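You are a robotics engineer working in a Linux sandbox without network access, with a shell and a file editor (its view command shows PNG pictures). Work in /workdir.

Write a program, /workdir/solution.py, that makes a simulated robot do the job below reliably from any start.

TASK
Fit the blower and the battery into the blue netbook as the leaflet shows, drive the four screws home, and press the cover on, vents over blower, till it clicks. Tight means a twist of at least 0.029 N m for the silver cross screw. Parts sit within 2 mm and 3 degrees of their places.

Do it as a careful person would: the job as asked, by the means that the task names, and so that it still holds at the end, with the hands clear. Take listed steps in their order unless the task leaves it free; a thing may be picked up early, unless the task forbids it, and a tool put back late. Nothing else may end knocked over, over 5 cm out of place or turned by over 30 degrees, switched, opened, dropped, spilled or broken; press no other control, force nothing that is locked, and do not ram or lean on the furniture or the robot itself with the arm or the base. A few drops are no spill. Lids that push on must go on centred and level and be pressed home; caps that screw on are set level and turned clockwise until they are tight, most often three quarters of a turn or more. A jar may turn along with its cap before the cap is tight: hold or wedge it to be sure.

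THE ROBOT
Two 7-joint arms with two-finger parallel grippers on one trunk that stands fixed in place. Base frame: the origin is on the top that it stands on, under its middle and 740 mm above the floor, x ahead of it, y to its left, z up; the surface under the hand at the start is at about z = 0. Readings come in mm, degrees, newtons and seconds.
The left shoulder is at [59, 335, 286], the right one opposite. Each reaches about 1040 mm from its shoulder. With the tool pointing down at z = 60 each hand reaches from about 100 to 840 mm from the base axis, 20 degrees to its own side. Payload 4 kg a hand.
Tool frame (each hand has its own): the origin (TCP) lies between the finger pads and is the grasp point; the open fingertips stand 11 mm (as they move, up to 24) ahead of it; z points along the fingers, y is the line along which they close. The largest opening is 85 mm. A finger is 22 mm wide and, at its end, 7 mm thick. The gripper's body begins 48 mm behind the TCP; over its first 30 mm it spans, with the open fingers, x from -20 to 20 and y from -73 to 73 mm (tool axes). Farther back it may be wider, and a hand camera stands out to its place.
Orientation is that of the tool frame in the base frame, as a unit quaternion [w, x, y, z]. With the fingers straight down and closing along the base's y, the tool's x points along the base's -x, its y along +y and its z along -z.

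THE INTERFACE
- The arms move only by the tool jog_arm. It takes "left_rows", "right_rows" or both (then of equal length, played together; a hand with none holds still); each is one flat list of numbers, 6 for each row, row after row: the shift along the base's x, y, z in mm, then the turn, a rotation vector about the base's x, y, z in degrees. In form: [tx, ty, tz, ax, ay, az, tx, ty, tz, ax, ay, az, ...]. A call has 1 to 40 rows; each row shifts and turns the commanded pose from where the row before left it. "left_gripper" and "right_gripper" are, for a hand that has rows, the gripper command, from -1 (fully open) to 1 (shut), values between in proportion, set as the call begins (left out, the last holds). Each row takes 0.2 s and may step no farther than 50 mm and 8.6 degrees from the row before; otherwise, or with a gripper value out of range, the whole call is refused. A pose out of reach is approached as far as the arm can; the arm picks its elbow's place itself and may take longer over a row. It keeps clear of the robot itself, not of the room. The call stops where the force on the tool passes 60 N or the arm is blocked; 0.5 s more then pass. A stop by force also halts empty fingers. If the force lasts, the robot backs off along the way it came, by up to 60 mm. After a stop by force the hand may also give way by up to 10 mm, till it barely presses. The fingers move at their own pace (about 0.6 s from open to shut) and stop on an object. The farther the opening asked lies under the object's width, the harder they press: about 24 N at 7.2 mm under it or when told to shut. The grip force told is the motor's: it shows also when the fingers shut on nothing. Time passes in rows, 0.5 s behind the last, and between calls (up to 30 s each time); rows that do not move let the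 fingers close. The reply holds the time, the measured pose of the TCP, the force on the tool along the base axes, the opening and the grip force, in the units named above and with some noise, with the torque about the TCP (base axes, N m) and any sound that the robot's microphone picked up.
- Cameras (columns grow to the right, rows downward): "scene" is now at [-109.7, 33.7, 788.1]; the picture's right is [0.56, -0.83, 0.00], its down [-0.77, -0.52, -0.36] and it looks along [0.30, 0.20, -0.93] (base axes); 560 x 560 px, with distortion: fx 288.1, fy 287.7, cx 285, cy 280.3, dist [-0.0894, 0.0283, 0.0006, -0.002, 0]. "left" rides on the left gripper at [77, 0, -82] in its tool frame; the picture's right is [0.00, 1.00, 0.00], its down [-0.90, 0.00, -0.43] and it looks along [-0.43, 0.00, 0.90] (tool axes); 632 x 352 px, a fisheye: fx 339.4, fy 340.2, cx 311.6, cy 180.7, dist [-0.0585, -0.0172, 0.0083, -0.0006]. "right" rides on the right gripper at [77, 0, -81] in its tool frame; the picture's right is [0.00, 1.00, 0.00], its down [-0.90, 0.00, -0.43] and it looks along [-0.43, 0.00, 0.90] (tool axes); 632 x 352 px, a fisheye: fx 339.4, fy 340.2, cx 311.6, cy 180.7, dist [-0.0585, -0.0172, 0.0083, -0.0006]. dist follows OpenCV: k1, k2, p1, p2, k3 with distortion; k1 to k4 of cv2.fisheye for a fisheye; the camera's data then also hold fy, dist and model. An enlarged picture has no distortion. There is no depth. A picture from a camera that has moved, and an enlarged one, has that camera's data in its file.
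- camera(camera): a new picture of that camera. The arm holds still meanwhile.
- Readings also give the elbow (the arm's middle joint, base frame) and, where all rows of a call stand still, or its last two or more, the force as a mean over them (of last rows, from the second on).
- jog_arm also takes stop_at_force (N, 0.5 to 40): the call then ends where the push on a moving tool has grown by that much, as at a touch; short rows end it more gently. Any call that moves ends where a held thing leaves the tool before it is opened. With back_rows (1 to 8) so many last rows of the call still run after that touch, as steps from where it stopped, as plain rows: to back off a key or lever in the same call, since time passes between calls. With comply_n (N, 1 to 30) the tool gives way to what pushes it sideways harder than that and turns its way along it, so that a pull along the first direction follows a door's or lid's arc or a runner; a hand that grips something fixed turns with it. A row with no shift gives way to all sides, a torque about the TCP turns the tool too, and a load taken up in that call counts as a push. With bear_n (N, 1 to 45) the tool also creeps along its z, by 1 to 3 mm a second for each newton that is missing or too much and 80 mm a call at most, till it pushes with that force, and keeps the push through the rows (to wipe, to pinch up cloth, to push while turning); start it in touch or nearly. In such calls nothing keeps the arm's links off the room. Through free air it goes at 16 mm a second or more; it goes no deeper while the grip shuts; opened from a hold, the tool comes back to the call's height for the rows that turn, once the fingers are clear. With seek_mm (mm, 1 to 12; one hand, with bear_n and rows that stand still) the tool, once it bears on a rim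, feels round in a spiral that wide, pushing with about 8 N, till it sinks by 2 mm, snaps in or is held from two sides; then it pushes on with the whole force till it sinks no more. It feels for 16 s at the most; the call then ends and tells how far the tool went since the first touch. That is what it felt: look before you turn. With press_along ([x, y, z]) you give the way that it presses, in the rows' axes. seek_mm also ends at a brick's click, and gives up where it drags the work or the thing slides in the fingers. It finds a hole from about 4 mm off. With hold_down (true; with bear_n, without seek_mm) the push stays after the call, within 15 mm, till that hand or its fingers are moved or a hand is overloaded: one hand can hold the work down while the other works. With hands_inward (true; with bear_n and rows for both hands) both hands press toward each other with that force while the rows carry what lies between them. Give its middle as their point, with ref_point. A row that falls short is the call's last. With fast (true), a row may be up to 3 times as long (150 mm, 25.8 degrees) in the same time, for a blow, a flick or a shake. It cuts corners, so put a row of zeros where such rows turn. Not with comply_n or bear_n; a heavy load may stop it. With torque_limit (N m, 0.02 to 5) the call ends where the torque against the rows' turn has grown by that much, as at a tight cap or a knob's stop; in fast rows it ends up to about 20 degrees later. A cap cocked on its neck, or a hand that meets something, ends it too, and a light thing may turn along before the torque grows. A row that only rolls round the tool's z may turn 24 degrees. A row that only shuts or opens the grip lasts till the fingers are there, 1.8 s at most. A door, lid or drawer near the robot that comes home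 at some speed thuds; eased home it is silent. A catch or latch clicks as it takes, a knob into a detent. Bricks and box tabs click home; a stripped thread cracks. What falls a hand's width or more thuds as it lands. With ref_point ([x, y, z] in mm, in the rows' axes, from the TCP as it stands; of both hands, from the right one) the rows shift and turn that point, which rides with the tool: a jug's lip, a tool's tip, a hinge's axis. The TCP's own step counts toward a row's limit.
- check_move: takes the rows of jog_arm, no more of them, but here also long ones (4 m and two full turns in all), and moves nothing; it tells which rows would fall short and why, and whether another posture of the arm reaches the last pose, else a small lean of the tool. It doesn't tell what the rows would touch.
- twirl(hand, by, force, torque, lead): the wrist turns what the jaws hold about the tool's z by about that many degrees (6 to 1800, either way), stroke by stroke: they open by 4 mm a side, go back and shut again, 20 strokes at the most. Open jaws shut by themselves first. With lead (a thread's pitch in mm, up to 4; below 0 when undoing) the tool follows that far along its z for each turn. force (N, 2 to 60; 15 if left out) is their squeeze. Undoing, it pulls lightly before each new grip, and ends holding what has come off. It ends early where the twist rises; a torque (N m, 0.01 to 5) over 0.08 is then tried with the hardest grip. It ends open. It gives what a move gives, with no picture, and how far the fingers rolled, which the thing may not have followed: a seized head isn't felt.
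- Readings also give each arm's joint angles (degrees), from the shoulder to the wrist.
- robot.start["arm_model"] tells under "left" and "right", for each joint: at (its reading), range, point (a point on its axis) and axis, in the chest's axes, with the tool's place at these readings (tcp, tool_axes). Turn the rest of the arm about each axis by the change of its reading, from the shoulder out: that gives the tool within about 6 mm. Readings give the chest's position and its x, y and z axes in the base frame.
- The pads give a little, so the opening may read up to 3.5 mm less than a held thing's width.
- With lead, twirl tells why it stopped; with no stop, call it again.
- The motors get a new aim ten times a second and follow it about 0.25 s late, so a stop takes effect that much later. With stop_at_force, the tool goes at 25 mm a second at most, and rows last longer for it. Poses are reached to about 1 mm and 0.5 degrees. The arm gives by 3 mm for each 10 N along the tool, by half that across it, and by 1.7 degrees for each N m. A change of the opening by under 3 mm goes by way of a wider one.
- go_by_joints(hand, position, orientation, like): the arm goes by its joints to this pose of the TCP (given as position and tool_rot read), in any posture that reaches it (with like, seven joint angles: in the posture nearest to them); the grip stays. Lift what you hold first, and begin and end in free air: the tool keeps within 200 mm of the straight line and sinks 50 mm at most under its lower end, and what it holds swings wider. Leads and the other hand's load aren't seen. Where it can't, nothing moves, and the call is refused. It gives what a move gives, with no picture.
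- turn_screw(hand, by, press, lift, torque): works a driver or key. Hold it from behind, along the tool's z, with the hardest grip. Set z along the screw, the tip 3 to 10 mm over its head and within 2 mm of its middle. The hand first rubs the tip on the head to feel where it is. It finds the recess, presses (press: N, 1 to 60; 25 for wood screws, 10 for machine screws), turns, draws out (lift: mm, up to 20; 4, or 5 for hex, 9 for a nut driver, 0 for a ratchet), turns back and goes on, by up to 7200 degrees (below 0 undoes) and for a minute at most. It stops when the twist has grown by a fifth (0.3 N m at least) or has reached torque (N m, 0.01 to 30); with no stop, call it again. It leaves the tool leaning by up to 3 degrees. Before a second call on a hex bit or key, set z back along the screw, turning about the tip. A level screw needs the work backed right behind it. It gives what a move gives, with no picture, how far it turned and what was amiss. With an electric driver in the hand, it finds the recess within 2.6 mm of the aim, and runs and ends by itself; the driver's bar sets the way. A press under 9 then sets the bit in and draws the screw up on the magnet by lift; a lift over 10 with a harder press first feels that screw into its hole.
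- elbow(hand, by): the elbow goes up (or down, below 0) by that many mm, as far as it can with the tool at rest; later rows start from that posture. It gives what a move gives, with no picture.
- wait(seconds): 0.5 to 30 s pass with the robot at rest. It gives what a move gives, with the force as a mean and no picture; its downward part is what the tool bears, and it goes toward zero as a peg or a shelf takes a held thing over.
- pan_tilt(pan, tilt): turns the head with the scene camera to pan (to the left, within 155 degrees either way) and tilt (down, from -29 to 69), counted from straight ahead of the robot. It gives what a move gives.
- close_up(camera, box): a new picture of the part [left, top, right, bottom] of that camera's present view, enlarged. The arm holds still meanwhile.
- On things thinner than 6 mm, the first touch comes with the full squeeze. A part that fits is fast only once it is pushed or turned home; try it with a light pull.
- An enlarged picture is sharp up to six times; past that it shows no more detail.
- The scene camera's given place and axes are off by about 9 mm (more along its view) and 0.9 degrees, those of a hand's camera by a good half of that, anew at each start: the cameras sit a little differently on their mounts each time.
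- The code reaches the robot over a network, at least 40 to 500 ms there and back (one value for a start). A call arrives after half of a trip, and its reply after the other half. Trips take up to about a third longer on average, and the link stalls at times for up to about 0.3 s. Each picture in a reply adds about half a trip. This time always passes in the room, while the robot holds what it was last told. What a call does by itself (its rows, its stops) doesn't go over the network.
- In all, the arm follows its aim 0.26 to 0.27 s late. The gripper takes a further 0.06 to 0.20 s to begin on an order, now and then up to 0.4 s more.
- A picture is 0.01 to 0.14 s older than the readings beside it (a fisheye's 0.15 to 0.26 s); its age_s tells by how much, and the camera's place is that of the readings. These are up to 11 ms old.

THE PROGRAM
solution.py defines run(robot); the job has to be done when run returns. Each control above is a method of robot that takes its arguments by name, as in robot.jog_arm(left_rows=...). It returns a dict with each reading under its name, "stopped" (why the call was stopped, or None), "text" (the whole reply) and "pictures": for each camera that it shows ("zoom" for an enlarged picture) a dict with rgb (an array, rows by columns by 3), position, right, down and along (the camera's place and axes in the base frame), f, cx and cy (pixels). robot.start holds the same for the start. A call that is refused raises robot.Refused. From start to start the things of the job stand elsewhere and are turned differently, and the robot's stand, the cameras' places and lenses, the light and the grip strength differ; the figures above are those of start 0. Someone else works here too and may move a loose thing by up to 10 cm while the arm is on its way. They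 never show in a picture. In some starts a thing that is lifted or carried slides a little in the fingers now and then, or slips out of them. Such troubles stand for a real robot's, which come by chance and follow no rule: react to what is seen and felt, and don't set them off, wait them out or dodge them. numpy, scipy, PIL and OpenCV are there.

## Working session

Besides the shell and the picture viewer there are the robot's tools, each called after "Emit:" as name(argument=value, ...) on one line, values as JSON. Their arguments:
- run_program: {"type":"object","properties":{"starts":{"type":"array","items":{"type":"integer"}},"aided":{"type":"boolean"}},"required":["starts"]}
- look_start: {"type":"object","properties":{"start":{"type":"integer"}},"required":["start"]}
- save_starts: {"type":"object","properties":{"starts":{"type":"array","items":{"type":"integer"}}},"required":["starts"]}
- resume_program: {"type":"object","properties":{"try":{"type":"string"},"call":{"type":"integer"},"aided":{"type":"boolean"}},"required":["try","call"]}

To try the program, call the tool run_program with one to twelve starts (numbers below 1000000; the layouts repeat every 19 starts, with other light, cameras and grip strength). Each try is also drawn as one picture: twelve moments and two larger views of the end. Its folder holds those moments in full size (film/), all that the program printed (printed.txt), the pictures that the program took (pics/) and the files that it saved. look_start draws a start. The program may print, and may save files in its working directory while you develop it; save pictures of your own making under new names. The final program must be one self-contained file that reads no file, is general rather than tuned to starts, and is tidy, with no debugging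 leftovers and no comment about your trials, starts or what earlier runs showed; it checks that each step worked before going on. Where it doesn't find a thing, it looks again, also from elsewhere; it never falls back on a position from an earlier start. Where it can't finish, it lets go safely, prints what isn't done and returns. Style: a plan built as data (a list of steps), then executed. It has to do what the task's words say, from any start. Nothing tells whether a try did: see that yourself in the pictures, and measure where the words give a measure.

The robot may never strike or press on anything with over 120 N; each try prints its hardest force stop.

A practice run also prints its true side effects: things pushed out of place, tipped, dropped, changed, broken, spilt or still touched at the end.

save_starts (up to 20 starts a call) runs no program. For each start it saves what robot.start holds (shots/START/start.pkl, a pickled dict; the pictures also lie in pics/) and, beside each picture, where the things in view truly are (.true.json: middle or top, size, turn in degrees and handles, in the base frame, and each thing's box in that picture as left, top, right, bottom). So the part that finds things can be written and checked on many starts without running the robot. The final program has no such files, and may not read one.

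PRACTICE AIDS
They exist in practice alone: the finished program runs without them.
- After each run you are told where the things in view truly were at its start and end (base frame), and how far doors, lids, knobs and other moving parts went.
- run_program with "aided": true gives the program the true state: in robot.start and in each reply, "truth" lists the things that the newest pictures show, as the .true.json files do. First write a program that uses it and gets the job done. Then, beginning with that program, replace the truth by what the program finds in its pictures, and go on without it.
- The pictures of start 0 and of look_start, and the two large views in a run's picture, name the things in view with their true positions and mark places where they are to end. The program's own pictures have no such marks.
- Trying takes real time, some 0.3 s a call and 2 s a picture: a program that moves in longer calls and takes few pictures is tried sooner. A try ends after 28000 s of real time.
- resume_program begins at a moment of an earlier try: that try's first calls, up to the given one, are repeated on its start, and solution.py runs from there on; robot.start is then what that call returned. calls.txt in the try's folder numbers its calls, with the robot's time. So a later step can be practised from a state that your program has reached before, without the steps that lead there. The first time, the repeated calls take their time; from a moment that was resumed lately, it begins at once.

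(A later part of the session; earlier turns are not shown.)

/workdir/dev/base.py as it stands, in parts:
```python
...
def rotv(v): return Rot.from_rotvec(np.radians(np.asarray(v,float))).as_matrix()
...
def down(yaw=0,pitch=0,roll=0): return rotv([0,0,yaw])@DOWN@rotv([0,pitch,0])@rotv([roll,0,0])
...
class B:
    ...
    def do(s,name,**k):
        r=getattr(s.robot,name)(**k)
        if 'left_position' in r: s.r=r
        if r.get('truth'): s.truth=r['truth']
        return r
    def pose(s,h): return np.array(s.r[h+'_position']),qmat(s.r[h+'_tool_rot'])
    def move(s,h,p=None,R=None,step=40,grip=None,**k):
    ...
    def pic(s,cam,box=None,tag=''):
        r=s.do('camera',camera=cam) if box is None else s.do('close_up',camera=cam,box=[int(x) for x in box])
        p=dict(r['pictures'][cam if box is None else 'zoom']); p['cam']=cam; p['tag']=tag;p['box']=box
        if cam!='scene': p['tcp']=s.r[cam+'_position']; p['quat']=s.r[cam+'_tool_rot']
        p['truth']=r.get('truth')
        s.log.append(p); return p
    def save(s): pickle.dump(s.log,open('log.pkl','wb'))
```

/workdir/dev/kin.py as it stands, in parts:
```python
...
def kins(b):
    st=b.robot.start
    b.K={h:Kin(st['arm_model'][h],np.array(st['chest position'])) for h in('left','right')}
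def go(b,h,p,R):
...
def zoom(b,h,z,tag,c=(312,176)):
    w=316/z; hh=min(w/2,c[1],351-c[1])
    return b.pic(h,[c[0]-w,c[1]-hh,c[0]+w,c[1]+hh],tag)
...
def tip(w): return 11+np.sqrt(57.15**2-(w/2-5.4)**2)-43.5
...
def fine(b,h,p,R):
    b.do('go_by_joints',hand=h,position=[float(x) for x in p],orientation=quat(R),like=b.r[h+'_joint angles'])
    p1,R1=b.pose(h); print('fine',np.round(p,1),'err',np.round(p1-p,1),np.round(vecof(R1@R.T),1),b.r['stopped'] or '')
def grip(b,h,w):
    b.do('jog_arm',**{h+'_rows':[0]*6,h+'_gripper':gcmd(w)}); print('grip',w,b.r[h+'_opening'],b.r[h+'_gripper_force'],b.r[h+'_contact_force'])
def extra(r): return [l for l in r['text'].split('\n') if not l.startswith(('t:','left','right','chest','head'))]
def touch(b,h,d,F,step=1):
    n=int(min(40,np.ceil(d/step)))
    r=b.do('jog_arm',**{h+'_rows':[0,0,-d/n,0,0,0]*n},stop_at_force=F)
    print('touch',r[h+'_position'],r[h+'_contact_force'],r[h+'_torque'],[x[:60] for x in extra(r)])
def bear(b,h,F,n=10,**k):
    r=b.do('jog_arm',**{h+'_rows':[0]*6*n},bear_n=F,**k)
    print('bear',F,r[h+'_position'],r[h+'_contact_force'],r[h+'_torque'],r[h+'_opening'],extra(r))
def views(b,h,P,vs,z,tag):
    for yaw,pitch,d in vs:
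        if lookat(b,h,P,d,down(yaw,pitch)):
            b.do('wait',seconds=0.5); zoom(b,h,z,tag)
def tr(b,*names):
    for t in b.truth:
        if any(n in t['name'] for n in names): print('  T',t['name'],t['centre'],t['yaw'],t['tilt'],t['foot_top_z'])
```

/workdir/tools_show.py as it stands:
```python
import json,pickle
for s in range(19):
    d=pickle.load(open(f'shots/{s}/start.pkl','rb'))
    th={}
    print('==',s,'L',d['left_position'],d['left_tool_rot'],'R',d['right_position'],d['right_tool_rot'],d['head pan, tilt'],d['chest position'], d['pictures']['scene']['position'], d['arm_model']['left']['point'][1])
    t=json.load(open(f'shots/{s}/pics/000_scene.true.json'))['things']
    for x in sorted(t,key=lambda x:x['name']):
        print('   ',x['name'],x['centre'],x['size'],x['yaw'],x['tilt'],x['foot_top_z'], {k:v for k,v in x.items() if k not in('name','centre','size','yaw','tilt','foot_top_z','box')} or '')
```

```bash
cd /workdir; cat dev/e5.py; python3 tools_show.py > /tmp/layouts.txt; sed -n 150,330p /tmp/layouts.txt | cut -c1-110; cat runs/010_start3/printed.txt | cut -c1-260 | head -70
```

```text
def run(robot):
    b=B(robot); kins(b)
    h='right'
    b.move('left',[350,400,300])
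    N=np.array([235,50,0.]); RN=rotv([0,0,-90])
    views(b,h,N+RN@[-84,40,12],[(0,0,200),(0,30,200),(50,-10,200)],3,'pins')
    views(b,h,N+RN@[-90,-45,12],[(0,-15,200),(70,0,200)],3,'ribs')
    go(b,h,[300,-150,230],down(60))
    C=np.array([315,-371,0.]); RC=rotv([0,0,19])
    views(b,h,C+[0,0,8],[(109,25,260),(60,0,270),(150,10,270)],6,'blower')
    R=down(109); G=C+RC@[0,17.5,2.5+tip(50)]
    go(b,h,G+[0,0,130],R); grip(b,h,62); b.move(h,G+[0,0,20],R); fine(b,h,G,R); zoom(b,h,2.5,'pre',(312,230))
    grip(b,h,0); b.do('wait',seconds=0.5); zoom(b,h,2.5,'held',(312,230))
    b.move(h,G+[0,0,170],R); b.do('wait',seconds=0.5); zoom(b,h,2.5,'held',(312,230))
    R=down(0); Q=N+RN@[-84,43+17.5,10+2.5+tip(50)]
    go(b,h,Q+[0,0,160],R); b.move(h,Q+[0,0,25],R); fine(b,h,Q+[0,0,16],R); b.do('wait',seconds=0.5); zoom(b,h,2.5,'hover',(312,230))
    touch(b,h,20,4); zoom(b,h,2.5,'touch',(312,230)); tr(b,'blower')
    bear(b,h,10); zoom(b,h,2.5,'bear',(312,230)); tr(b,'blower')
    grip(b,h,58); b.move(h,Q+[0,0,80],R); zoom(b,h,2.5,'after',(312,130)); tr(b,'blower')
    C=np.array([242,-154,0.]); RC=rotv([0,0,-2])
    views(b,h,C+[0,0,20],[(88,25,260),(-92,0,270),(88,-10,270)],2,'battery')
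    R=down(-2); G=C+RC@[0,-7,15+tip(52)]
    go(b,h,G+[0,0,130],R); grip(b,h,66); b.move(h,G+[0,0,20],R); fine(b,h,G,R); zoom(b,h,1.2,'pre')
    grip(b,h,0); b.move(h,G+[0,0,60],R); b.do('wait',seconds=0.5); zoom(b,h,1.2,'held'); print(b.r[h+'_contact_force'])
    R=down(-90); Q=N+RN@[0,-50,10+3+tip(52)]
    b.move(h,Q+[0,0,60],R); fine(b,h,Q+[0,0,18],R); b.do('wait',seconds=0.5); zoom(b,h,1.2,'hover')
    touch(b,h,22,4); zoom(b,h,1.2,'touch'); tr(b,'battery')
    bear(b,h,10); tr(b,'battery')
    grip(b,h,60); b.move(h,Q+[0,0,80],R); zoom(b,h,1.2,'after'); tr(b,'battery')
    views(b,h,N+RN@[-90,-30,18],[(0,25,200),(-60,-5,200)],3,'tabs')
    b.save()
    silver cross screw [219.0, -442.0, 6.0] [7.0, 7.0, 12.0] -132.0 0 [0.0, 12.0] 
== 10 L [510.6, 356.6, 271.8] [0.0, 0.0, 1.0, 0.0] R [451.7, -86.4, 248.2] [0.0, 0.0, 1.0, 0.0] [21.5, 63.1] [
    battery rest [310.0, -21.0, 6.0] [132.0, 40.0, 12.0] -2.0 0 [0.0, 12.0] 
    blue netbook [285.0, 200.0, 13.0] [280.0, 190.0, 22.0] -90.0 0 [2.0, 24.0] 
    blue netbook cover [288.0, 483.0, 22.0] [280.0, 190.0, 14.0] -167.0 7 [3.0, 42.0] 
    cover rest [320.0, 551.0, 10.0] [152.0, 110.0, 20.0] 101.0 0 [0.0, 20.0] 
    flat netbook battery [310.0, -14.0, 17.0] [228.0, 66.0, 10.0] -2.0 0 [12.0, 22.0] 
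    green cross screwdriver [392.0, -143.0, 70.0] [21.0, 21.0, 128.0] -73.0 1 [6.0, 134.0] 
    leaflet [583.0, 167.0, 133.0] [420.0, 193.0, 265.0] -96.0 0 [0.0, 265.0] 
    leaflet [479.0, -500.0, 133.0] [420.0, 193.0, 265.0] -90.0 0 [0.0, 265.0] 
    netbook blower [280.0, -166.0, 4.0] [72.0, 56.0, 8.0] -112.0 0 [0.0, 8.0] 
    new case fan [220.0, -300.0, 5.0] [50.0, 50.0, 10.0] -90.0 0 [0.0, 10.0] 
    screw rail [200.0, -135.0, 9.0] [116.0, 40.0, 18.0] -90.0 0 [0.0, 18.0] 
    screwdriver foot [391.0, -143.0, 20.0] [60.0, 60.0, 39.0] -73.0 0 [0.0, 39.0] 
    silver cross screw [140.0, -233.0, 6.0] [7.0, 7.0, 12.0] -142.0 0 [0.0, 12.0] 
    silver cross screw [145.0, 137.0, 6.0] [7.0, 7.0, 12.0] -123.0 0 [0.0, 12.0] 
== 11 L [444.0, 313.8, 272.8] [0.001, -0.001, 1.0, 0.0] R [373.7, -44.5, 311.7] [0.001, 0.0, 1.0, 0.0] [33.9, 
    battery rest [220.0, -28.0, 6.0] [132.0, 40.0, 12.0] -2.0 0 [0.0, 12.0] 
    blue netbook [235.0, 200.0, 13.0] [280.0, 190.0, 22.0] -90.0 0 [2.0, 24.0] 
    blue netbook cover [284.0, 574.0, 23.0] [280.0, 190.0, 14.0] 74.0 0 [16.0, 30.0] 
    flat netbook battery [220.0, -21.0, 17.0] [228.0, 66.0, 10.0] -2.0 0 [12.0, 22.0] 
    green cross screwdriver [403.0, -119.0, 70.0] [21.0, 21.0, 128.0] -113.0 1 [6.0, 134.0] 
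    leaflet [482.0, 154.0, 133.0] [420.0, 193.0, 265.0] -86.0 0 [0.0, 265.0] 
    netbook blower [236.0, -112.0, 4.0] [72.0, 56.0, 8.0] 178.0 0 [0.0, 8.0] 
    new case fan [170.0, -300.0, 5.0] [50.0, 50.0, 10.0] -90.0 0 [0.0, 10.0] 
    screw rail [150.0, -135.0, 9.0] [116.0, 40.0, 18.0] -90.0 0 [0.0, 18.0] 
    screwdriver foot [403.0, -119.0, 20.0] [60.0, 60.0, 39.0] -113.0 0 [0.0, 39.0] 
    silver cross screw [307.0, -189.0, 6.0] [7.0, 7.0, 12.0] 29.0 0 [0.0, 12.0] 
    silver cross screw [97.0, 78.0, 6.0] [7.0, 7.0, 12.0] -174.0 0 [0.0, 12.0] 
    silver cross screw [225.0, -190.0, 6.0] [7.0, 7.0, 12.0] -124.0 0 [0.0, 12.0] 
    silver cross screw [259.0, -194.0, 6.0] [7.0, 7.0, 12.0] 154.0 0 [0.0, 12.0] 
== 12 L [424.0, 461.9, 301.3] [0.0, 0.0, 1.0, 0.0] R [375.8, -19.2, 321.5] [0.0, 0.0, 1.0, 0.0] [25.6, 61.6] [
    battery rest [271.0, -20.0, 6.0] [132.0, 40.0, 12.0] -2.0 0 [0.0, 12.0] 
    blue netbook [285.0, 200.0, 13.0] [280.0, 190.0, 22.0] -90.0 0 [2.0, 24.0] 
    blue netbook cover [260.0, 551.0, 23.0] [280.0, 190.0, 14.0] 142.0 0 [16.0, 30.0] 
    cover rest [266.0, 475.0, 10.0] [152.0, 110.0, 20.0] 78.0 0 [0.0, 20.0] 
    flat netbook battery [271.0, -13.0, 17.0] [228.0, 66.0, 10.0] -2.0 0 [12.0, 22.0] 
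    green cross screwdriver [379.0, -148.0, 70.0] [21.0, 21.0, 128.0] -110.0 1 [6.0, 134.0] 
    leaflet [547.0, 128.0, 133.0] [420.0, 193.0, 265.0] -84.0 0 [0.0, 265.0] 
    netbook blower [280.0, -200.0, 4.0] [72.0, 56.0, 8.0] 124.0 0 [0.0, 8.0] 
    screw rail [200.0, -135.0, 9.0] [116.0, 40.0, 18.0] -90.0 0 [0.0, 18.0] 
    screwdriver foot [379.0, -148.0, 20.0] [60.0, 60.0, 39.0] -110.0 0 [0.0, 39.0] 
    silver cross screw [100.0, 222.0, 6.0] [7.0, 7.0, 12.0] 160.0 0 [0.0, 12.0] 
    silver cross screw [144.0, 178.0, 6.0] [7.0, 7.0, 12.0] -16.0 0 [0.0, 12.0] 
    silver cross screw [220.0, -222.0, 6.0] [7.0, 7.0, 12.0] -88.0 0 [0.0, 12.0] 
    silver cross screw [251.0, -116.0, 6.0] [7.0, 7.0, 12.0] 134.0 0 [0.0, 12.0] 
== 13 L [376.1, -1.1, 241.1] [0.0, 0.0, 1.0, 0.0] R [422.3, -443.3, 257.4] [0.0, 0.0, 1.0, 0.0] [-0.3, 64.8] [
    battery rest [240.0, -265.0, 6.0] [132.0, 40.0, 12.0] 0.0 0 [0.0, 12.0] 
    blue netbook [235.0, -50.0, 13.0] [280.0, 190.0, 22.0] -90.0 0 [2.0, 24.0] 
    blue netbook cover [300.0, 289.0, 23.0] [280.0, 190.0, 14.0] -153.0 0 [16.0, 30.0] 
    cover rest [355.0, 231.0, 10.0] [152.0, 110.0, 20.0] 105.0 0 [0.0, 20.0] 
    flat netbook battery [240.0, -258.0, 17.0] [228.0, 66.0, 10.0] 0.0 0 [12.0, 22.0] 
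    green cross screwdriver [351.0, -342.0, 70.0] [21.0, 21.0, 128.0] -92.0 1 [6.0, 134.0] 
    leaflet [493.0, -153.0, 133.0] [420.0, 193.0, 265.0] -90.0 0 [0.0, 265.0] 
    leaflet [429.0, -750.0, 133.0] [420.0, 193.0, 265.0] -90.0 0 [0.0, 265.0] 
    mini computer lid [215.0, -720.0, 63.0] [150.0, 150.0, 21.0] -90.0 0 [52.0, 73.0] 
    netbook blower [46.0, -99.0, 4.0] [72.0, 56.0, 8.0] 17.0 0 [0.0, 8.0] 
    new case fan [170.0, -550.0, 5.0] [50.0, 50.0, 10.0] -90.0 0 [0.0, 10.0] 
    screw rail [150.0, -385.0, 9.0] [116.0, 40.0, 18.0] -90.0 0 [0.0, 18.0] 
    screwdriver foot [350.0, -342.0, 20.0] [60.0, 60.0, 39.0] -92.0 0 [0.0, 39.0] 
    silver cross screw [221.0, -372.0, 6.0] [7.0, 7.0, 12.0] 117.0 0 [0.0, 12.0] 
    silver cross screw [66.0, -106.0, 14.0] [7.0, 7.0, 12.0] -100.0 0 [8.0, 20.0] 
    silver cross screw [194.0, -444.0, 6.0] [7.0, 7.0, 12.0] -3.0 0 [0.0, 12.0] 
== 14 L [396.8, 485.6, 305.9] [0.0, 0.0, 1.0, 0.0] R [375.9, 6.9, 347.1] [-0.001, 0.0, 1.0, 0.002] [35.0, 65.4
    battery rest [301.0, -23.0, 6.0] [132.0, 40.0, 12.0] 1.0 0 [0.0, 12.0] 
    blue netbook [285.0, 200.0, 13.0] [280.0, 190.0, 22.0] -90.0 0 [2.0, 24.0] 
    blue netbook cover [240.0, 584.0, 23.0] [280.0, 190.0, 14.0] 24.0 0 [16.0, 30.0] 
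    cover rest [265.0, 519.0, 10.0] [152.0, 110.0, 20.0] 87.0 0 [0.0, 20.0] 
    flat netbook battery [301.0, -16.0, 17.0] [228.0, 66.0, 10.0] 1.0 0 [12.0, 22.0] 
    green cross screwdriver [312.0, -106.0, 70.0] [21.0, 21.0, 128.0] -88.0 1 [6.0, 134.0] 
    leaflet [560.0, 124.0, 133.0] [420.0, 193.0, 265.0] -84.0 0 [0.0, 265.0] 
    netbook blower [99.0, 207.0, 4.0] [72.0, 56.0, 8.0] -108.0 0 [0.0, 8.0] 
    screw rail [200.0, -135.0, 9.0] [116.0, 40.0, 18.0] -90.0 0 [0.0, 18.0] 
    screwdriver foot [311.0, -106.0, 20.0] [60.0, 60.0, 39.0] -88.0 0 [0.0, 39.0] 
    silver cross screw [116.0, -124.0, 6.0] [7.0, 7.0, 12.0] 141.0 0 [0.0, 12.0] 
    silver cross screw [138.0, -73.0, 6.0] [7.0, 7.0, 12.0] 162.0 0 [0.0, 12.0] 
    silver cross screw [126.0, 103.0, 6.0] [7.0, 7.0, 12.0] 89.0 0 [0.0, 12.0] 
== 15 L [394.9, 586.6, 339.0] [0.0, 0.0, 1.0, 0.0] R [375.9, 15.1, 269.1] [0.0, 0.0, 1.0, 0.0] [48.2, 68.8] [-
    battery rest [238.0, 223.0, 6.0] [132.0, 40.0, 12.0] -1.0 0 [0.0, 12.0] 
    blue netbook cover [99.0, 770.0, 22.0] [280.0, 190.0, 14.0] -154.0 6 [-1.0, 45.0] 
    flat netbook battery [238.0, 230.0, 17.0] [228.0, 66.0, 10.0] -1.0 0 [12.0, 22.0] 
    green cross screwdriver [381.0, 130.0, 70.0] [21.0, 21.0, 128.0] -103.0 1 [6.0, 134.0] 
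    leaflet [514.0, 465.0, 133.0] [420.0, 193.0, 265.0] -87.0 0 [0.0, 265.0] 
    leaflet [429.0, -250.0, 133.0] [420.0, 193.0, 265.0] -90.0 0 [0.0, 265.0] 
    mini computer [215.0, -220.0, 29.0] [150.0, 150.0, 58.0] -90.0 0 [0.0, 58.0] 
    mini computer lid [215.0, -220.0, 63.0] [150.0, 150.0, 21.0] -90.0 0 [52.0, 73.0] 
    netbook blower [241.0, 69.0, 4.0] [72.0, 56.0, 8.0] 56.0 0 [0.0, 8.0] 
    new case fan [170.0, -50.0, 5.0] [50.0, 50.0, 10.0] -90.0 0 [0.0, 10.0] 
    screw rail [150.0, 115.0, 9.0] [116.0, 40.0, 18.0] -90.0 0 [0.0, 18.0] 
    screwdriver foot [380.0, 130.0, 20.0] [60.0, 60.0, 39.0] -103.0 0 [0.0, 39.0] 
    silver cross screw [104.0, 154.0, 6.0] [7.0, 7.0, 12.0] 103.0 0 [0.0, 12.0] 
    silver cross screw [8.0, 451.0, 6.0] [7.0, 7.0, 12.0] -10.0 0 [0.0, 12.0] 
    silver cross screw [229.0, 139.0, 6.0] [7.0, 7.0, 12.0] -122.0 0 [0.0, 12.0] 
    silver cross screw [21.0, 231.0, 6.0] [7.0, 7.0, 12.0] 95.0 0 [0.0, 12.0] 
== 16 L [413.4, 456.0, 313.9] [0.0, 0.0, 1.0, 0.0] R [374.5, 36.0, 327.8] [0.0, 0.0, 1.0, 0.0] [46.1, 68.8] [0
    battery rest [256.0, 129.0, 6.0] [132.0, 40.0, 12.0] 1.0 0 [0.0, 12.0] 
    blue netbook [235.0, 350.0, 13.0] [280.0, 190.0, 22.0] -90.0 0 [2.0, 24.0] 
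    blue netbook cover [197.0, 723.0, 23.0] [280.0, 190.0, 14.0] -133.0 0 [16.0, 30.0] 
    cover rest [217.0, 660.0, 10.0] [152.0, 110.0, 20.0] 113.0 0 [0.0, 20.0] 
    flat netbook battery [256.0, 136.0, 17.0] [228.0, 66.0, 10.0] 1.0 0 [12.0, 22.0] 
    green cross screwdriver [353.0, 35.0, 70.0] [21.0, 21.0, 128.0] -118.0 1 [6.0, 134.0] 
    leaflet [526.0, 353.0, 133.0] [420.0, 193.0, 265.0] -83.0 0 [0.0, 265.0] 
    netbook blower [238.0, 30.0, 4.0] [72.0, 56.0, 8.0] -90.0 0 [0.0, 8.0] 
    new case fan [170.0, -150.0, 5.0] [50.0, 50.0, 10.0] -90.0 0 [0.0, 10.0] 
    screw rail [150.0, 15.0, 9.0] [116.0, 40.0, 18.0] -90.0 0 [0.0, 18.0] 
    screwdriver foot [353.0, 36.0, 20.0] [60.0, 60.0, 39.0] -118.0 0 [0.0, 39.0] 
    silver cross screw [272.0, -25.0, 6.0] [7.0, 7.0, 12.0] 26.0 0 [0.0, 12.0] 
    silver cross screw [86.0, -129.0, 6.0] [7.0, 7.0, 12.0] 19.0 0 [0.0, 12.0] 
    silver cross screw [112.0, 93.0, 6.0] [7.0, 7.0, 12.0] 154.0 0 [0.0, 12.0] 
    silver cross screw [243.0, 18.0, 14.0] [7.0, 7.0, 12.0] 37.0 0 [8.0, 20.0] 
== 17 L [415.8, 438.1, 343.6] [0.0, 0.0, 1.0, 0.0] R [376.4, 1.6, 274.2] [0.0, 0.0, 1.0, 0.0] [30.9, 62.5] [-0
    battery rest [290.0, 35.0, 6.0] [132.0, 40.0, 12.0] 0.0 0 [0.0, 12.0] 
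    blue netbook [285.0, 250.0, 13.0] [280.0, 190.0, 22.0] -90.0 0 [2.0, 24.0] 
    blue netbook cover [179.0, 594.0, 23.0] [280.0, 190.0, 14.0] 75.0 0 [16.0, 30.0] 
    cover rest [148.0, 553.0, 10.0] [152.0, 110.0, 20.0] 63.0 0 [0.0, 20.0] 
    flat netbook battery [290.0, 42.0, 17.0] [228.0, 66.0, 10.0] 0.0 0 [12.0, 22.0] 
    green cross screwdriver [333.0, -49.0, 70.0] [21.0, 21.0, 128.0] -70.0 1 [6.0, 134.0] 
    leaflet [534.0, 178.0, 133.0] [420.0, 193.0, 265.0] -88.0 0 [0.0, 265.0] 
    netbook blower [382.0, -161.0, 4.0] [72.0, 56.0, 8.0] 108.0 0 [0.0, 8.0] 
    new case fan [220.0, -250.0, 5.0] [50.0, 50.0, 10.0] -90.0 0 [0.0, 10.0] 
    screw rail [200.0, -85.0, 9.0] [116.0, 40.0, 18.0] -90.0 0 [0.0, 18.0] 
    screwdriver foot [332.0, -49.0, 20.0] [60.0, 60.0, 39.0] -70.0 0 [0.0, 39.0] 
    silver cross screw [121.0, -11.0, 6.0] [7.0, 7.0, 12.0] -66.0 0 [0.0, 12.0] 
    silver cross screw [144.0, -78.0, 6.0] [7.0, 7.0, 12.0] -15.0 0 [0.0, 12.0] 
    silver cross screw [283.0, -131.0, 6.0] [7.0, 7.0, 12.0] 136.0 0 [0.0, 12.0] 
    silver cross screw [123.0, 216.0, 6.0] [7.0, 7.0, 12.0] 19.0 0 [0.0, 12.0] 
== 18 L [409.2, 631.6, 309.2] [0.0, 0.0, 1.0, 0.0] R [452.3, 83.2, 279.2] [0.0, 0.0, 1.0, 0.0] [45.6, 62.6] [-
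    battery rest [240.0, 135.0, 6.0] [132.0, 40.0, 12.0] 0.0 0 [0.0, 12.0] 
    blue netbook [235.0, 350.0, 13.0] [280.0, 190.0, 22.0] -90.0 0 [2.0, 24.0] 
    blue netbook cover [86.0, 682.0, 21.0] [280.0, 190.0, 14.0] 180.0 6 [0.0, 42.0] 
    cover rest [159.0, 612.0, 10.0] [152.0, 110.0, 20.0] 91.0 0 [0.0, 20.0] 
    flat netbook battery [240.0, 142.0, 17.0] [228.0, 66.0, 10.0] 0.0 0 [12.0, 22.0] 
    green cross screwdriver [441.0, 132.0, 70.0] [21.0, 21.0, 128.0] -77.0 1 [6.0, 134.0] 
    leaflet [518.0, 455.0, 133.0] [420.0, 193.0, 265.0] -99.0 0 [0.0, 265.0] 
    netbook blower [241.0, -64.0, 4.0] [72.0, 56.0, 8.0] 42.0 0 [0.0, 8.0] 
    screw rail [150.0, 15.0, 9.0] [116.0, 40.0, 18.0] -90.0 0 [0.0, 18.0] 
    screwdriver foot [440.0, 132.0, 20.0] [60.0, 60.0, 39.0] -77.0 0 [0.0, 39.0] 
    silver cross screw [230.0, -155.0, 6.0] [7.0, 7.0, 12.0] -109.0 0 [0.0, 12.0] 
    silver cross screw [196.0, 26.0, 6.0] [7.0, 7.0, 12.0] 102.0 0 [0.0, 12.0] 
move right [217.4 111.   76. ] err [ 0.5 -0.5  1.6] [-0.23  0.   -0.23] q [64.8, 38.1, -8.2, 99.7, 7.6, 43.0, 103.0] 
fine [217.4 111.   54. ] err [-0.3  0.1  0.1] [ 0.  -0.1 -0.2] 
touch [217.4, 110.7, 47.6] [-0.4, 0.2, 0.5] [-0.01, -0.01, 0.01] ['stopped in row 15 (right hand): the force on the tool change']
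  T silver cross screw [78.0, -205.0, 6.0] -175.0 0 [0.0, 12.0]
  T silver cross screw [217.0, 111.0, 21.0] 150.0 0 [15.0, 27.0]
  T silver cross screw [206.0, -261.0, 6.0] 149.0 0 [0.0, 12.0]
  T green cross screwdriver [322.0, -265.0, 70.0] -113.0 1 [6.0, 134.0]
bear 3 [217.4, 110.7, 47.6] [-0.8, -0.6, 2.7] [-0.04, 0.03, 0.03] 7.3 []
  T silver cross screw [78.0, -205.0, 6.0] -175.0 0 [0.0, 12.0]
  T silver cross screw [217.0, 111.0, 21.0] 150.0 0 [15.0, 27.0]
  T silver cross screw [206.0, -261.0, 6.0] 149.0 0 [0.0, 12.0]
  T green cross screwdriver [322.0, -265.0, 70.0] -113.0 1 [6.0, 134.0]
grip 16 16.0 0.2 [0.3, 0.3, -0.4]
  T silver cross screw [78.0, -205.0, 6.0] -175.0 0 [0.0, 12.0]
  T silver cross screw [217.0, 111.0, 21.0] 150.0 0 [15.0, 27.0]
  T silver cross screw [206.0, -261.0, 6.0] 149.0 0 [0.0, 12.0]
  T green cross screwdriver [322.0, -265.0, 70.0] -113.0 1 [6.0, 134.0]
move right [217.4 111.   81. ] err [0.4 0.5 0.4] [ 0.11 -0.11  0.34] q [63.0, 37.9, -11.0, 99.6, 9.9, 43.3, 101.4] 
  T silver cross screw [78.0, -205.0, 6.0] -175.0 0 [0.0, 12.0]
  T silver cross screw [217.0, 111.0, 21.0] 150.0 0 [15.0, 27.0]
  T silver cross screw [206.0, -261.0, 6.0] 149.0 0 [0.0, 12.0]
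  T green cross screwdriver [322.0, -265.0, 70.0] -113.0 1 [6.0, 134.0]
move right [217.4 111.  181. ] err [ 1.1 -0.3 -1.4] [-0.11  0.23 -0.11] q [60.6, 29.7, -14.1, 92.7, 7.9, 58.7, 102.9] 
go right [ 315. -271.  199.] err [ 0.2  0.2 -0.2] [ 0.3 -0.1  0.1] q [  -2.    3.  -16.  126.    1.   51. -154.] dq 9.2 dt 13.8 
go right [ 301. -302.  190.] err [-0.4 -0.  -0.2] [-0.1  0.1  0.1] q [-26.  -3.  -7. 139. -29.  44. -79.] dq 2.7 dt 4.8 
go right [ 322. -265.  196.] err [-0.1 -0.3 -0.3] [0.1 0.1 0.2] q [  10.    4.   -4.  126.    0.   50. -134.] dq 2.8 dt 3.9 
grip 45 44.5 0.1 [-0.8, -0.4, 0.4]
fine [ 322. -265.  126.] err [ 0.4  0.2 -0.1] [0.2 0.1 0.2] 
grip 0 22.1 42.8 [1.2, 0.1, 0.0]
  T green cross screwdriver [322.0, -265.0, 70.0] -113.0 0 [6.0, 134.0]
  T screwdriver foot [322.0, -265.0, 20.0] -113.0 0 [0.0, 39.0]
move right [ 322. -265.  186.] err [-0.4 -0.1  0.6] [-0.24 -0.27 -0.25] q [11.8, 4.7, -2.3, 127.0, 0.7, 48.2, -134.9] 
  T green cross screwdriver [322.0, -266.0, 130.0] -113.0 0 [66.0, 194.0]
  T screwdriver foot [321.0, -265.0, 20.0] -113.0 0 [0.0, 39.0]
[-1.2, 0.3, -0.7]
move right [217. 111. 180.] err [  28.1 -101.1    1.5] [ 0.23  0.34 16.21] q [113.2, 43.6, 86.6, 110.3, -46.3, 73.5, -175.0] 
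Traceback (most recent call last):
  File "solution.py", line 153, in run
    b.move(h,[217,111,180],down(0)); fine(b,h,[217,111,120+35],down(0)); zoom(b,h,6,'hover',(312,150)); tr(b,'driver','cross screw')
                                     ~~~~^^^^^^^^^^^^^^^^^^^^^^^^^^^^^^
  File "solution.py", line 116, in fine
    b.do('go_by_joints',hand=h,position=[float(x) for x in p],orientation=quat(R),like=b.r[h+'_joint angles'])
    ~~~~^^^^^^^^^^^^^^^^^^^^^^^^^^^^^^^^^^^^^^^^^^^^^^^^^^^^^^^^^^^^^^^^^^^^^^^^^^^^^^^^^^^^^^^^^^^^^^^^^^^^^^
  File "solution.py", line 26, in do
    r=getattr(s.robot,name)(**k)
Refused: it found no way there; nothing moved
```

```bash
cd /workdir; cat runs/011_start3/printed.txt | cut -c1-400 | head -40; echo; cat runs/012_start3/printed.txt | cut -c1-300 | head -30; ls runs/010_start3 runs/011_start3; tail -30 runs/010_start3/calls.txt | cut -c1-200
```

```text
move right [ 322. -265.  240.] err [ 0.6 -0.7  1.3] [-0.  -0.  -0.1] q [11.9, -0.3, -2.0, 120.0, 0.4, 60.3, -134.1] 
go right [260   0 230] err [ 0.1 -0.4 -0.1] [ 0.  -0.2 -0.3] q [ 53.  16.  -7. 103.   2.  61.  59.] dq 0.4 dt 10.6 
go right [217 111 190] err [-0.2  0.6 -0.5] [ 0.  -0.2 -0.3] q [67. 28. -4. 92.  2. 60. 48.] dq 0.4 dt 1.7 
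fine [217 111 153] err [-0.4 -0.1  0. ] [ 0.  -0.2 -0.3] 
  T silver cross screw [78.0, -205.0, 6.0] -175.0 0 [0.0, 12.0]
  T silver cross screw [149.0, 145.0, 13.0] 140.0 75 [7.0, 19.0]
  T silver cross screw [10.0, -190.0, 6.0] 178.0 0 [0.0, 12.0]
  T silver cross screw [206.0, -261.0, 6.0] 149.0 0 [0.0, 12.0]
  T green cross screwdriver [217.0, 111.0, 97.0] 118.0 0 [33.0, 161.0]
  T screwdriver foot [321.0, -265.0, 20.0] -113.0 0 [0.0, 39.0]
turn 63 [217.4, 109.3, 130.1] [0.0, -0.317, 0.948, 0.004] [-0.3, 0.5, -0.5] [29.8, 65.0, -85.7, 96.2, 65.5, 83.1, 93.4] ['turned: 0.0', 'stopped: the bit has found no recess'] the bit has found no recess ['stopped', 'text', 't', 'chest position', 'chest axes', 'head pan, tilt', 'turned', 'truth', 'pictures']
  T netbook blower [315.0, -371.0, 4.0] 19.0 0 [0.0, 8.0]
  T flat netbook battery [191.0, 50.0, 15.0] -90.0 0 [10.0, 20.0]
  T silver cross screw [78.0, -205.0, 6.0] -175.0 0 [0.0, 12.0]
  T silver cross screw [149.0, 145.0, 13.0] 140.0 75 [7.0, 19.0]
  T silver cross screw [10.0, -190.0, 6.0] 178.0 0 [0.0, 12.0]
  T silver cross screw [206.0, -261.0, 6.0] 149.0 0 [0.0, 12.0]
  T blue netbook cover [371.0, 415.0, 23.0] 71.0 0 [16.0, 30.0]
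  T green cross screwdriver [218.0, 110.0, 74.0] -144.0 0 [10.0, 138.0]
  T blue netbook [234.0, 50.0, 13.0] -90.0 0 [2.0, 24.0]
  T screwdriver foot [321.0, -265.0, 20.0] -113.0 0 [0.0, 39.0]

[([149.0, 145.0, 13.0], 75)]
move right [ 322. -265.  240.] err [ 0.3 -0.8  0.9] [-0.  -0.  -0.1] q [11.9, -0.3, -2.0, 120.1, 0.4, 60.2, -134.1] 
[([149.0, 145.0, 13.0], 75)]
go right [260   0 230] err [-0.1 -0.3 -0.3] [ 0.  -0.2 -0.1] q [ 53.  16.  -7. 103.   2.  61.  59.] dq 2.5 dt 10.8 
[([149.0, 145.0, 13.0], 75)]
go right [217 111 190] err [-0.1  0.6 -0.1] [-0.1 -0.1 -0. ] q [66. 28. -6. 92.  4. 60. 47.] dq 2.4 dt 1.8 
[([149.0, 145.0, 13.0], 75), ([217.0, 111.0, 134.0], 0)]
move right [217. 111. 170.] err [ 0.2 -0.3 -0.4] [ 0.1  -0.06 -0.1 ] q [64.3, 29.7, -8.9, 94.1, 5.3, 56.6, 44.9] 
[([149.0, 145.0, 13.0], 75), ([217.0, 110.0, 114.0], 0)]
move right [217. 111. 160.] err [-0.1 -0.6  0. ] [ 0.   0.  -0.1] q [64.4, 30.5, -8.8, 94.9, 5.5, 55.1, 44.7] 
[([149.0, 145.0, 13.0], 75), ([217.0, 110.0, 105.0], 0)]
move right [217. 111. 156.] err [-0.4  0.3  0.1] [ 0.1  -0.06 -0.1 ] q [64.5, 30.8, -8.8, 95.0, 5.6, 54.5, 44.6] 
[([149.0, 145.0, 13.0], 75), ([217.0, 111.0, 101.0], 0)]
move right [217. 111. 153.] err [ 0.  -0.8  0.9] [-0.03  0.41  0.41] q [63.9, 31.1, -9.2, 95.2, 5.3, 54.3, 45.6] 
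[([149.0, 145.0, 13.0], 75), ([217.0, 110.0, 98.0], 0)]
fine [217 111 153] err [-0.3  0.4  0.4] [ 0.1 -0.1 -0.1] 
[([149.0, 145.0, 13.0], 75), ([217.0, 111.0, 98.0], 0)]
runs/010_start3:
calls.txt
film
film.png
pics
printed.txt
solution.py

runs/011_start3:
calls.txt
film
film.png
log.pkl
pics
printed.txt
solution.py
37 61.5 s jog_arm
38 62.7 s wait
39 64.5 s jog_arm
40 65.5 s go_by_joints
41 65.7 s close_up
42 69.5 s jog_arm
43 69.7 s close_up
44 72.4 s jog_arm
45 72.5 s close_up
46 73.7 s jog_arm
47 73.8 s close_up
48 74.8 s jog_arm
49 75.0 s close_up
50 76.5 s jog_arm
51 90.3 s go_by_joints
52 91.5 s wait
53 91.6 s close_up
54 96.3 s go_by_joints
55 97.5 s wait
56 97.7 s close_up
57 101.4 s go_by_joints
58 102.7 s jog_arm
59 104.4 s go_by_joints
60 104.5 s close_up
61 105.9 s jog_arm
62 106.1 s close_up
63 107.7 s jog_arm
64 108.8 s wait
65 109.0 s close_up
66 112.2 s jog_arm
```

```bash
cd /workdir/dev; cat > e9.py <<'EOF'
def run(robot):
    b=B(robot); kins(b)
    def sc():
        b.pic('scene',[200,200,400,400]); print('   S',[(t['centre'],t['tilt']) for t in b.truth if 'cross screw' in t['name'] and t['centre'][1]>-60])
    h='left'
    C=np.array([371,415,25.]); RC=rotv([0,0,71])
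    views(b,h,C,[(0,25,400),(71,25,400),(-30,0,400)],1.3,'cover')
    views(b,h,C+RC@[-100,60,0],[(0,25,220),(60,-10,220)],2,'cover')
    views(b,h,C+RC@[100,-60,0],[(0,25,220),(-20,-20,220)],2,'cover')
    go(b,h,[350,450,300],down(0))
    b.save()
    h='right'
    N=np.array([235,50,0.]); RN=rotv([0,0,-90])
    go(b,h,[300,-150,230],down(60))
    C=np.array([315,-371,0.]); RC=rotv([0,0,19])
    R=down(109); G=C+RC@[0,17.5,2.5+tip(50)]
    go(b,h,G+[0,0,150],R); grip(b,h,62); b.move(h,G+[0,0,20],R); fine(b,h,G,R)
    grip(b,h,0); b.move(h,G+[0,0,170],R)
    R=down(0); Q=N+RN@[-85,44+17.5,10+2.5+tip(50)]
    go(b,h,Q+[0,0,160],R); b.move(h,Q+[0,0,25],R); fine(b,h,Q+[0,0,12],R)
    touch(b,h,20,4); tr(b,'blower'); bear(b,h,10); zoom(b,h,2.5,'bear',(312,230)); tr(b,'blower')
    grip(b,h,58); b.move(h,Q+[0,0,140],R); zoom(b,h,2.5,'after',(312,130)); tr(b,'blower')
    C=np.array([242,-154,0.]); RC=rotv([0,0,-2])
    R=down(-2); G=C+RC@[0,-7,12.7+tip(52)]
    go(b,h,G+[0,0,130],R); grip(b,h,66); b.move(h,G+[0,0,20],R); fine(b,h,G,R)
    grip(b,h,0); b.move(h,G+[0,0,60],R)
    R=down(-90); Q=N+RN@[0,-50,10+0.7+tip(52)]
    b.move(h,Q+[0,0,60],R); fine(b,h,Q+[0,0,18],R)
    touch(b,h,22,4); bear(b,h,10); grip(b,h,60); b.move(h,Q+[0,0,80],R); zoom(b,h,1.2,'after'); tr(b,'battery')
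    for S,H,yaw in (([100,-46],[218,110],0),([78,-205],[218,-10],0),([206,-261],[175,-57],0),([10,-190],[175,157],0)):
        if S[0]==10: h='left'; go(b,'right',[300,-300,300],down(0)); yaw=-90
        R=down(yaw); G=np.array([S[0],S[1],8.3+tip(7)])
        if S[0]==78: R=down(-90); 
        if not go(b,h,G+[0,0,100],R): continue
        grip(b,h,20); b.move(h,G+[0,0,20],R); fine(b,h,G,R)
        grip(b,h,0); b.move(h,G+[0,0,100],R); zoom(b,h,6,'held',(312,245))
        R=down(0); Q=np.array([H[0]-0.5,H[1]+0.5,51.])
        go(b,h,Q+[0,0,80],R); b.move(h,Q+[0,0,25],R); fine(b,h,Q+[0,0,3],R); zoom(b,h,6,'hover',(312,245))
        touch(b,h,12,2,0.4); grip(b,h,16); b.move(h,Q+[0,0,100],R); sc()
    go(b,'left',[350,450,300],down(0))
    h='right'
    D=np.array([322,-265,0.]); R=down(60); G=D+[0,0,134-8]
    go(b,h,G+[0,0,90],R); grip(b,h,45); b.move(h,G+[0,0,30],R); fine(b,h,G,R); grip(b,h,0)
    b.move(h,G+[0,0,80],R,step=15); sc()
    R=down(-30)
    go(b,h,[260,0,230],R)
    for H in ([218,110],[218,-10],[175,-57],[175,157]):
      go(b,h,[H[0],H[1],190],R); fine(b,h,[H[0]-.5,H[1]+.5,120+33],R); zoom(b,h,6,'hover',(312,150)); sc()
      if any(np.linalg.norm(np.array(t['centre'][:2])-H)<2 for t in b.truth if t['name']=='silver cross screw'):
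        for i in range(4):
          t=b.r['t']
          r=b.do('turn_screw',hand=h,by=3600,press=10,lift=4,torque=0.06)
          print('turn',round(r['t']-t),r[h+'_position'],r[h+'_tool_rot'],r[h+'_contact_force'],r[h+'_joint angles'],extra(r),r['stopped'])
          zoom(b,h,6,'turn',(312,150)); sc()
          if r['stopped']: break
      p,_=b.pose(h); b.move(h,p+[0,0,40])
    b.save()
EOF
cat base.py kin.py e9.py > ../solution.py
```

```text
(no output)
```

Emit:
run_program(starts=[3], aided=true)

```text
start 3: the program ran to its end; ended at 274 s after 100 calls; force stops 1, the hardest at 60 N; side effects: nb driver is still touched; picture: runs/013_start3/film.png
truly, at the start (base frame, mm): netbook blower middle [315.0, -371.0, 4.0], turned 19.0 degrees; flat netbook battery middle [242.0, -154.0, 17.0], turned -2.0 degrees; silver cross screw middle [78.0, -205.0, 6.0], turned -175.0 degrees; silver cross screw middle [100.0, -46.0, 6.0], turned 157.0 degrees; silver cross screw middle [206.0, -261.0, 6.0], turned 149.0 degrees; blue netbook cover middle [371.0, 415.0, 23.0], turned 71.0 degrees; leaflet middle [521.0, 10.0, 133.0], turned -80.0 degrees; green cross screwdriver middle [322.0, -265.0, 70.0], turned -113.0 degrees; screwdriver foot middle [322.0, -265.0, 20.0], turned -113.0 degrees; blue netbook middle [235.0, 50.0, 13.0], turned -90.0 degrees; leaflet middle [429.0, -650.0, 133.0], turned -90.0 degrees; screw rail middle [150.0, -285.0, 9.0], turned -90.0 degrees; new case fan middle [170.0, -450.0, 5.0], turned -90.0 degrees; mini computer lid middle [215.0, -620.0, 63.0], turned -90.0 degrees
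truly, at the end (base frame, mm): netbook blower middle [277.0, 136.0, 14.0], turned -90.0 degrees; flat netbook battery middle [191.0, 51.0, 15.0], turned -90.0 degrees; silver cross screw middle [78.0, -205.0, 6.0], turned -175.0 degrees; silver cross screw middle [217.0, 110.0, 21.0], turned 151.0 degrees; silver cross screw middle [10.0, -190.0, 6.0], turned 178.0 degrees; silver cross screw middle [206.0, -261.0, 6.0], turned 149.0 degrees; blue netbook cover middle [371.0, 415.0, 23.0], turned 71.0 degrees; green cross screwdriver middle [175.0, 157.0, 132.0], turned 150.0 degrees; blue netbook middle [234.0, 51.0, 13.0], turned -90.0 degrees; battery rest middle [242.0, -161.0, 6.0], turned -2.0 degrees; leaflet middle [535.0, 21.0, 133.0], turned -85.0 degrees
0.1 -0.1 -0.2] q [ -36.    3.  -14.  106.    1.   72. -158.] dq 1.3 dt 1.2 
go right [ 322. -265.  216.] err [-0.1  0.1  0.2] [0.2 0.1 0.2] q [-100.  -10. -101.  122.  -12.   57. -115.] dq 5.2 dt 14.0 
grip 45 44.9 0.0 [0.4, -0.1, -0.6]
move right [ 322. -265.  156.] err [ 0.2 -0.2  1.5] [-0.47  0.13 -0.25] q [-112.2, -20.2, -108.1, 128.4, -25.5, 48.1, -99.7] 
fine [ 322. -265.  126.] err [-0.1  0.2 -0.4] [-0.2 -0.1  0.1] 
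grip 0 21.8 42.6 [-0.1, -0.4, -0.1]
move right [ 322. -265.  206.] err [ 0.8 -0.6  0.8] [-0.14 -0.21  0.1 ] q [-99.9, -13.5, -98.6, 123.0, -16.0, 55.9, -109.7] 
   S [([217.0, 110.0, 21.0], 0)]
go right [260   0 230] err [-0.1 -0.  -0.6] [ 0.1 -0.  -0.1] q [ -92.  -19. -137.  103.  -15.   64.  110.] dq 4.2 dt 12.3 
go right [218 110 190] err [ 0.1 -0.3 -0.3] [-0.1 -0.1  0.2] q [ -89.  -32. -142.   92.  -21.   64.  101.] dq 0.2 dt 1.6 
fine [217.5 110.5 153. ] err [ 0.5  0.4 -0.5] [-0.1 -0.1  0.2] 
   S [([217.0, 110.0, 21.0], 0), ([218.0, 111.0, 97.0], 0)]
turn 39 [217.4, 108.4, 146.5] [-0.002, 0.052, 0.999, 0.009] [-1.7, -2.0, 5.8] [-85.7, -36.2, -137.3, 96.5, -29.0, 57.9, 132.5] ['stops so far: 1, the hardest at 60 N', 'turned: 0.0', 'stopped: the bit has found no recess'] the bit has found no recess
   S [([217.0, 110.0, 21.0], 0), ([217.0, 109.0, 88.0], 1)]
move right [217.4 108.4 186.5] err [-0.2  0.4 -3. ] [ 0.08 -0.58  0.11] q [-83.8, -33.4, -135.0, 93.7, -26.3, 62.6, 130.2] 
go right [218 -10 190] err [-0.1 -0.5 -0.2] [ 0.1 -0.  -0.3] q [ -92.  -18. -144.  112.  -13.   54.  104.] dq 5.0 dt 2.1 
fine [217.5  -9.5 153. ] err [ 0.3 -0.3  0.3] [ 0.2 -0.1 -0.3] 
   S [([217.0, 110.0, 21.0], 0), ([217.0, -9.0, 92.0], 0)]
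move right [217.8  -9.8 193.3] err [0.5 0.  0.5] [0. 0. 0.] q [-84.8, -19.2, -134.9, 111.6, -16.4, 55.6, 107.5] 
go right [175 -57 190] err [-0.4 -0.5  0. ] [ 0.1 -0.  -0.3] q [ -80.  -11. -137.  122.   -9.   51.   98.] dq 5.3 dt 1.4 
fine [174.5 -56.5 153. ] err [-0.2 -0.7 -0.6] [ 0.1 -0.  -0.3] 
   S [([217.0, 110.0, 21.0], 0), ([174.0, -57.0, 92.0], 0)]
move right [174.3 -57.2 192.4] err [ 0.3  0.6 -0.2] [0. 0. 0.] q [-77.5, -10.7, -134.5, 121.4, -9.8, 51.3, 98.5] 
go right [175 157 190] err [ 0.   0.2 -0.4] [ 0.1  0.1 -0. ] q [ -89.  -34. -153.   85.  -16.   65.   90.] dq 5.0 dt 2.5 
fine [174.5 157.5 153. ] err [0.2 0.3 0.1] [ 0.2 -0.1  0.1] 
   S [([217.0, 110.0, 21.0], 0), ([175.0, 158.0, 92.0], 0)]
move right [174.7 157.8 193.1] err [ 0.1 -1.  -0.6] [0. 0. 0.] q [-84.1, -35.4, -143.5, 84.8, -22.0, 66.9, 94.2]
```

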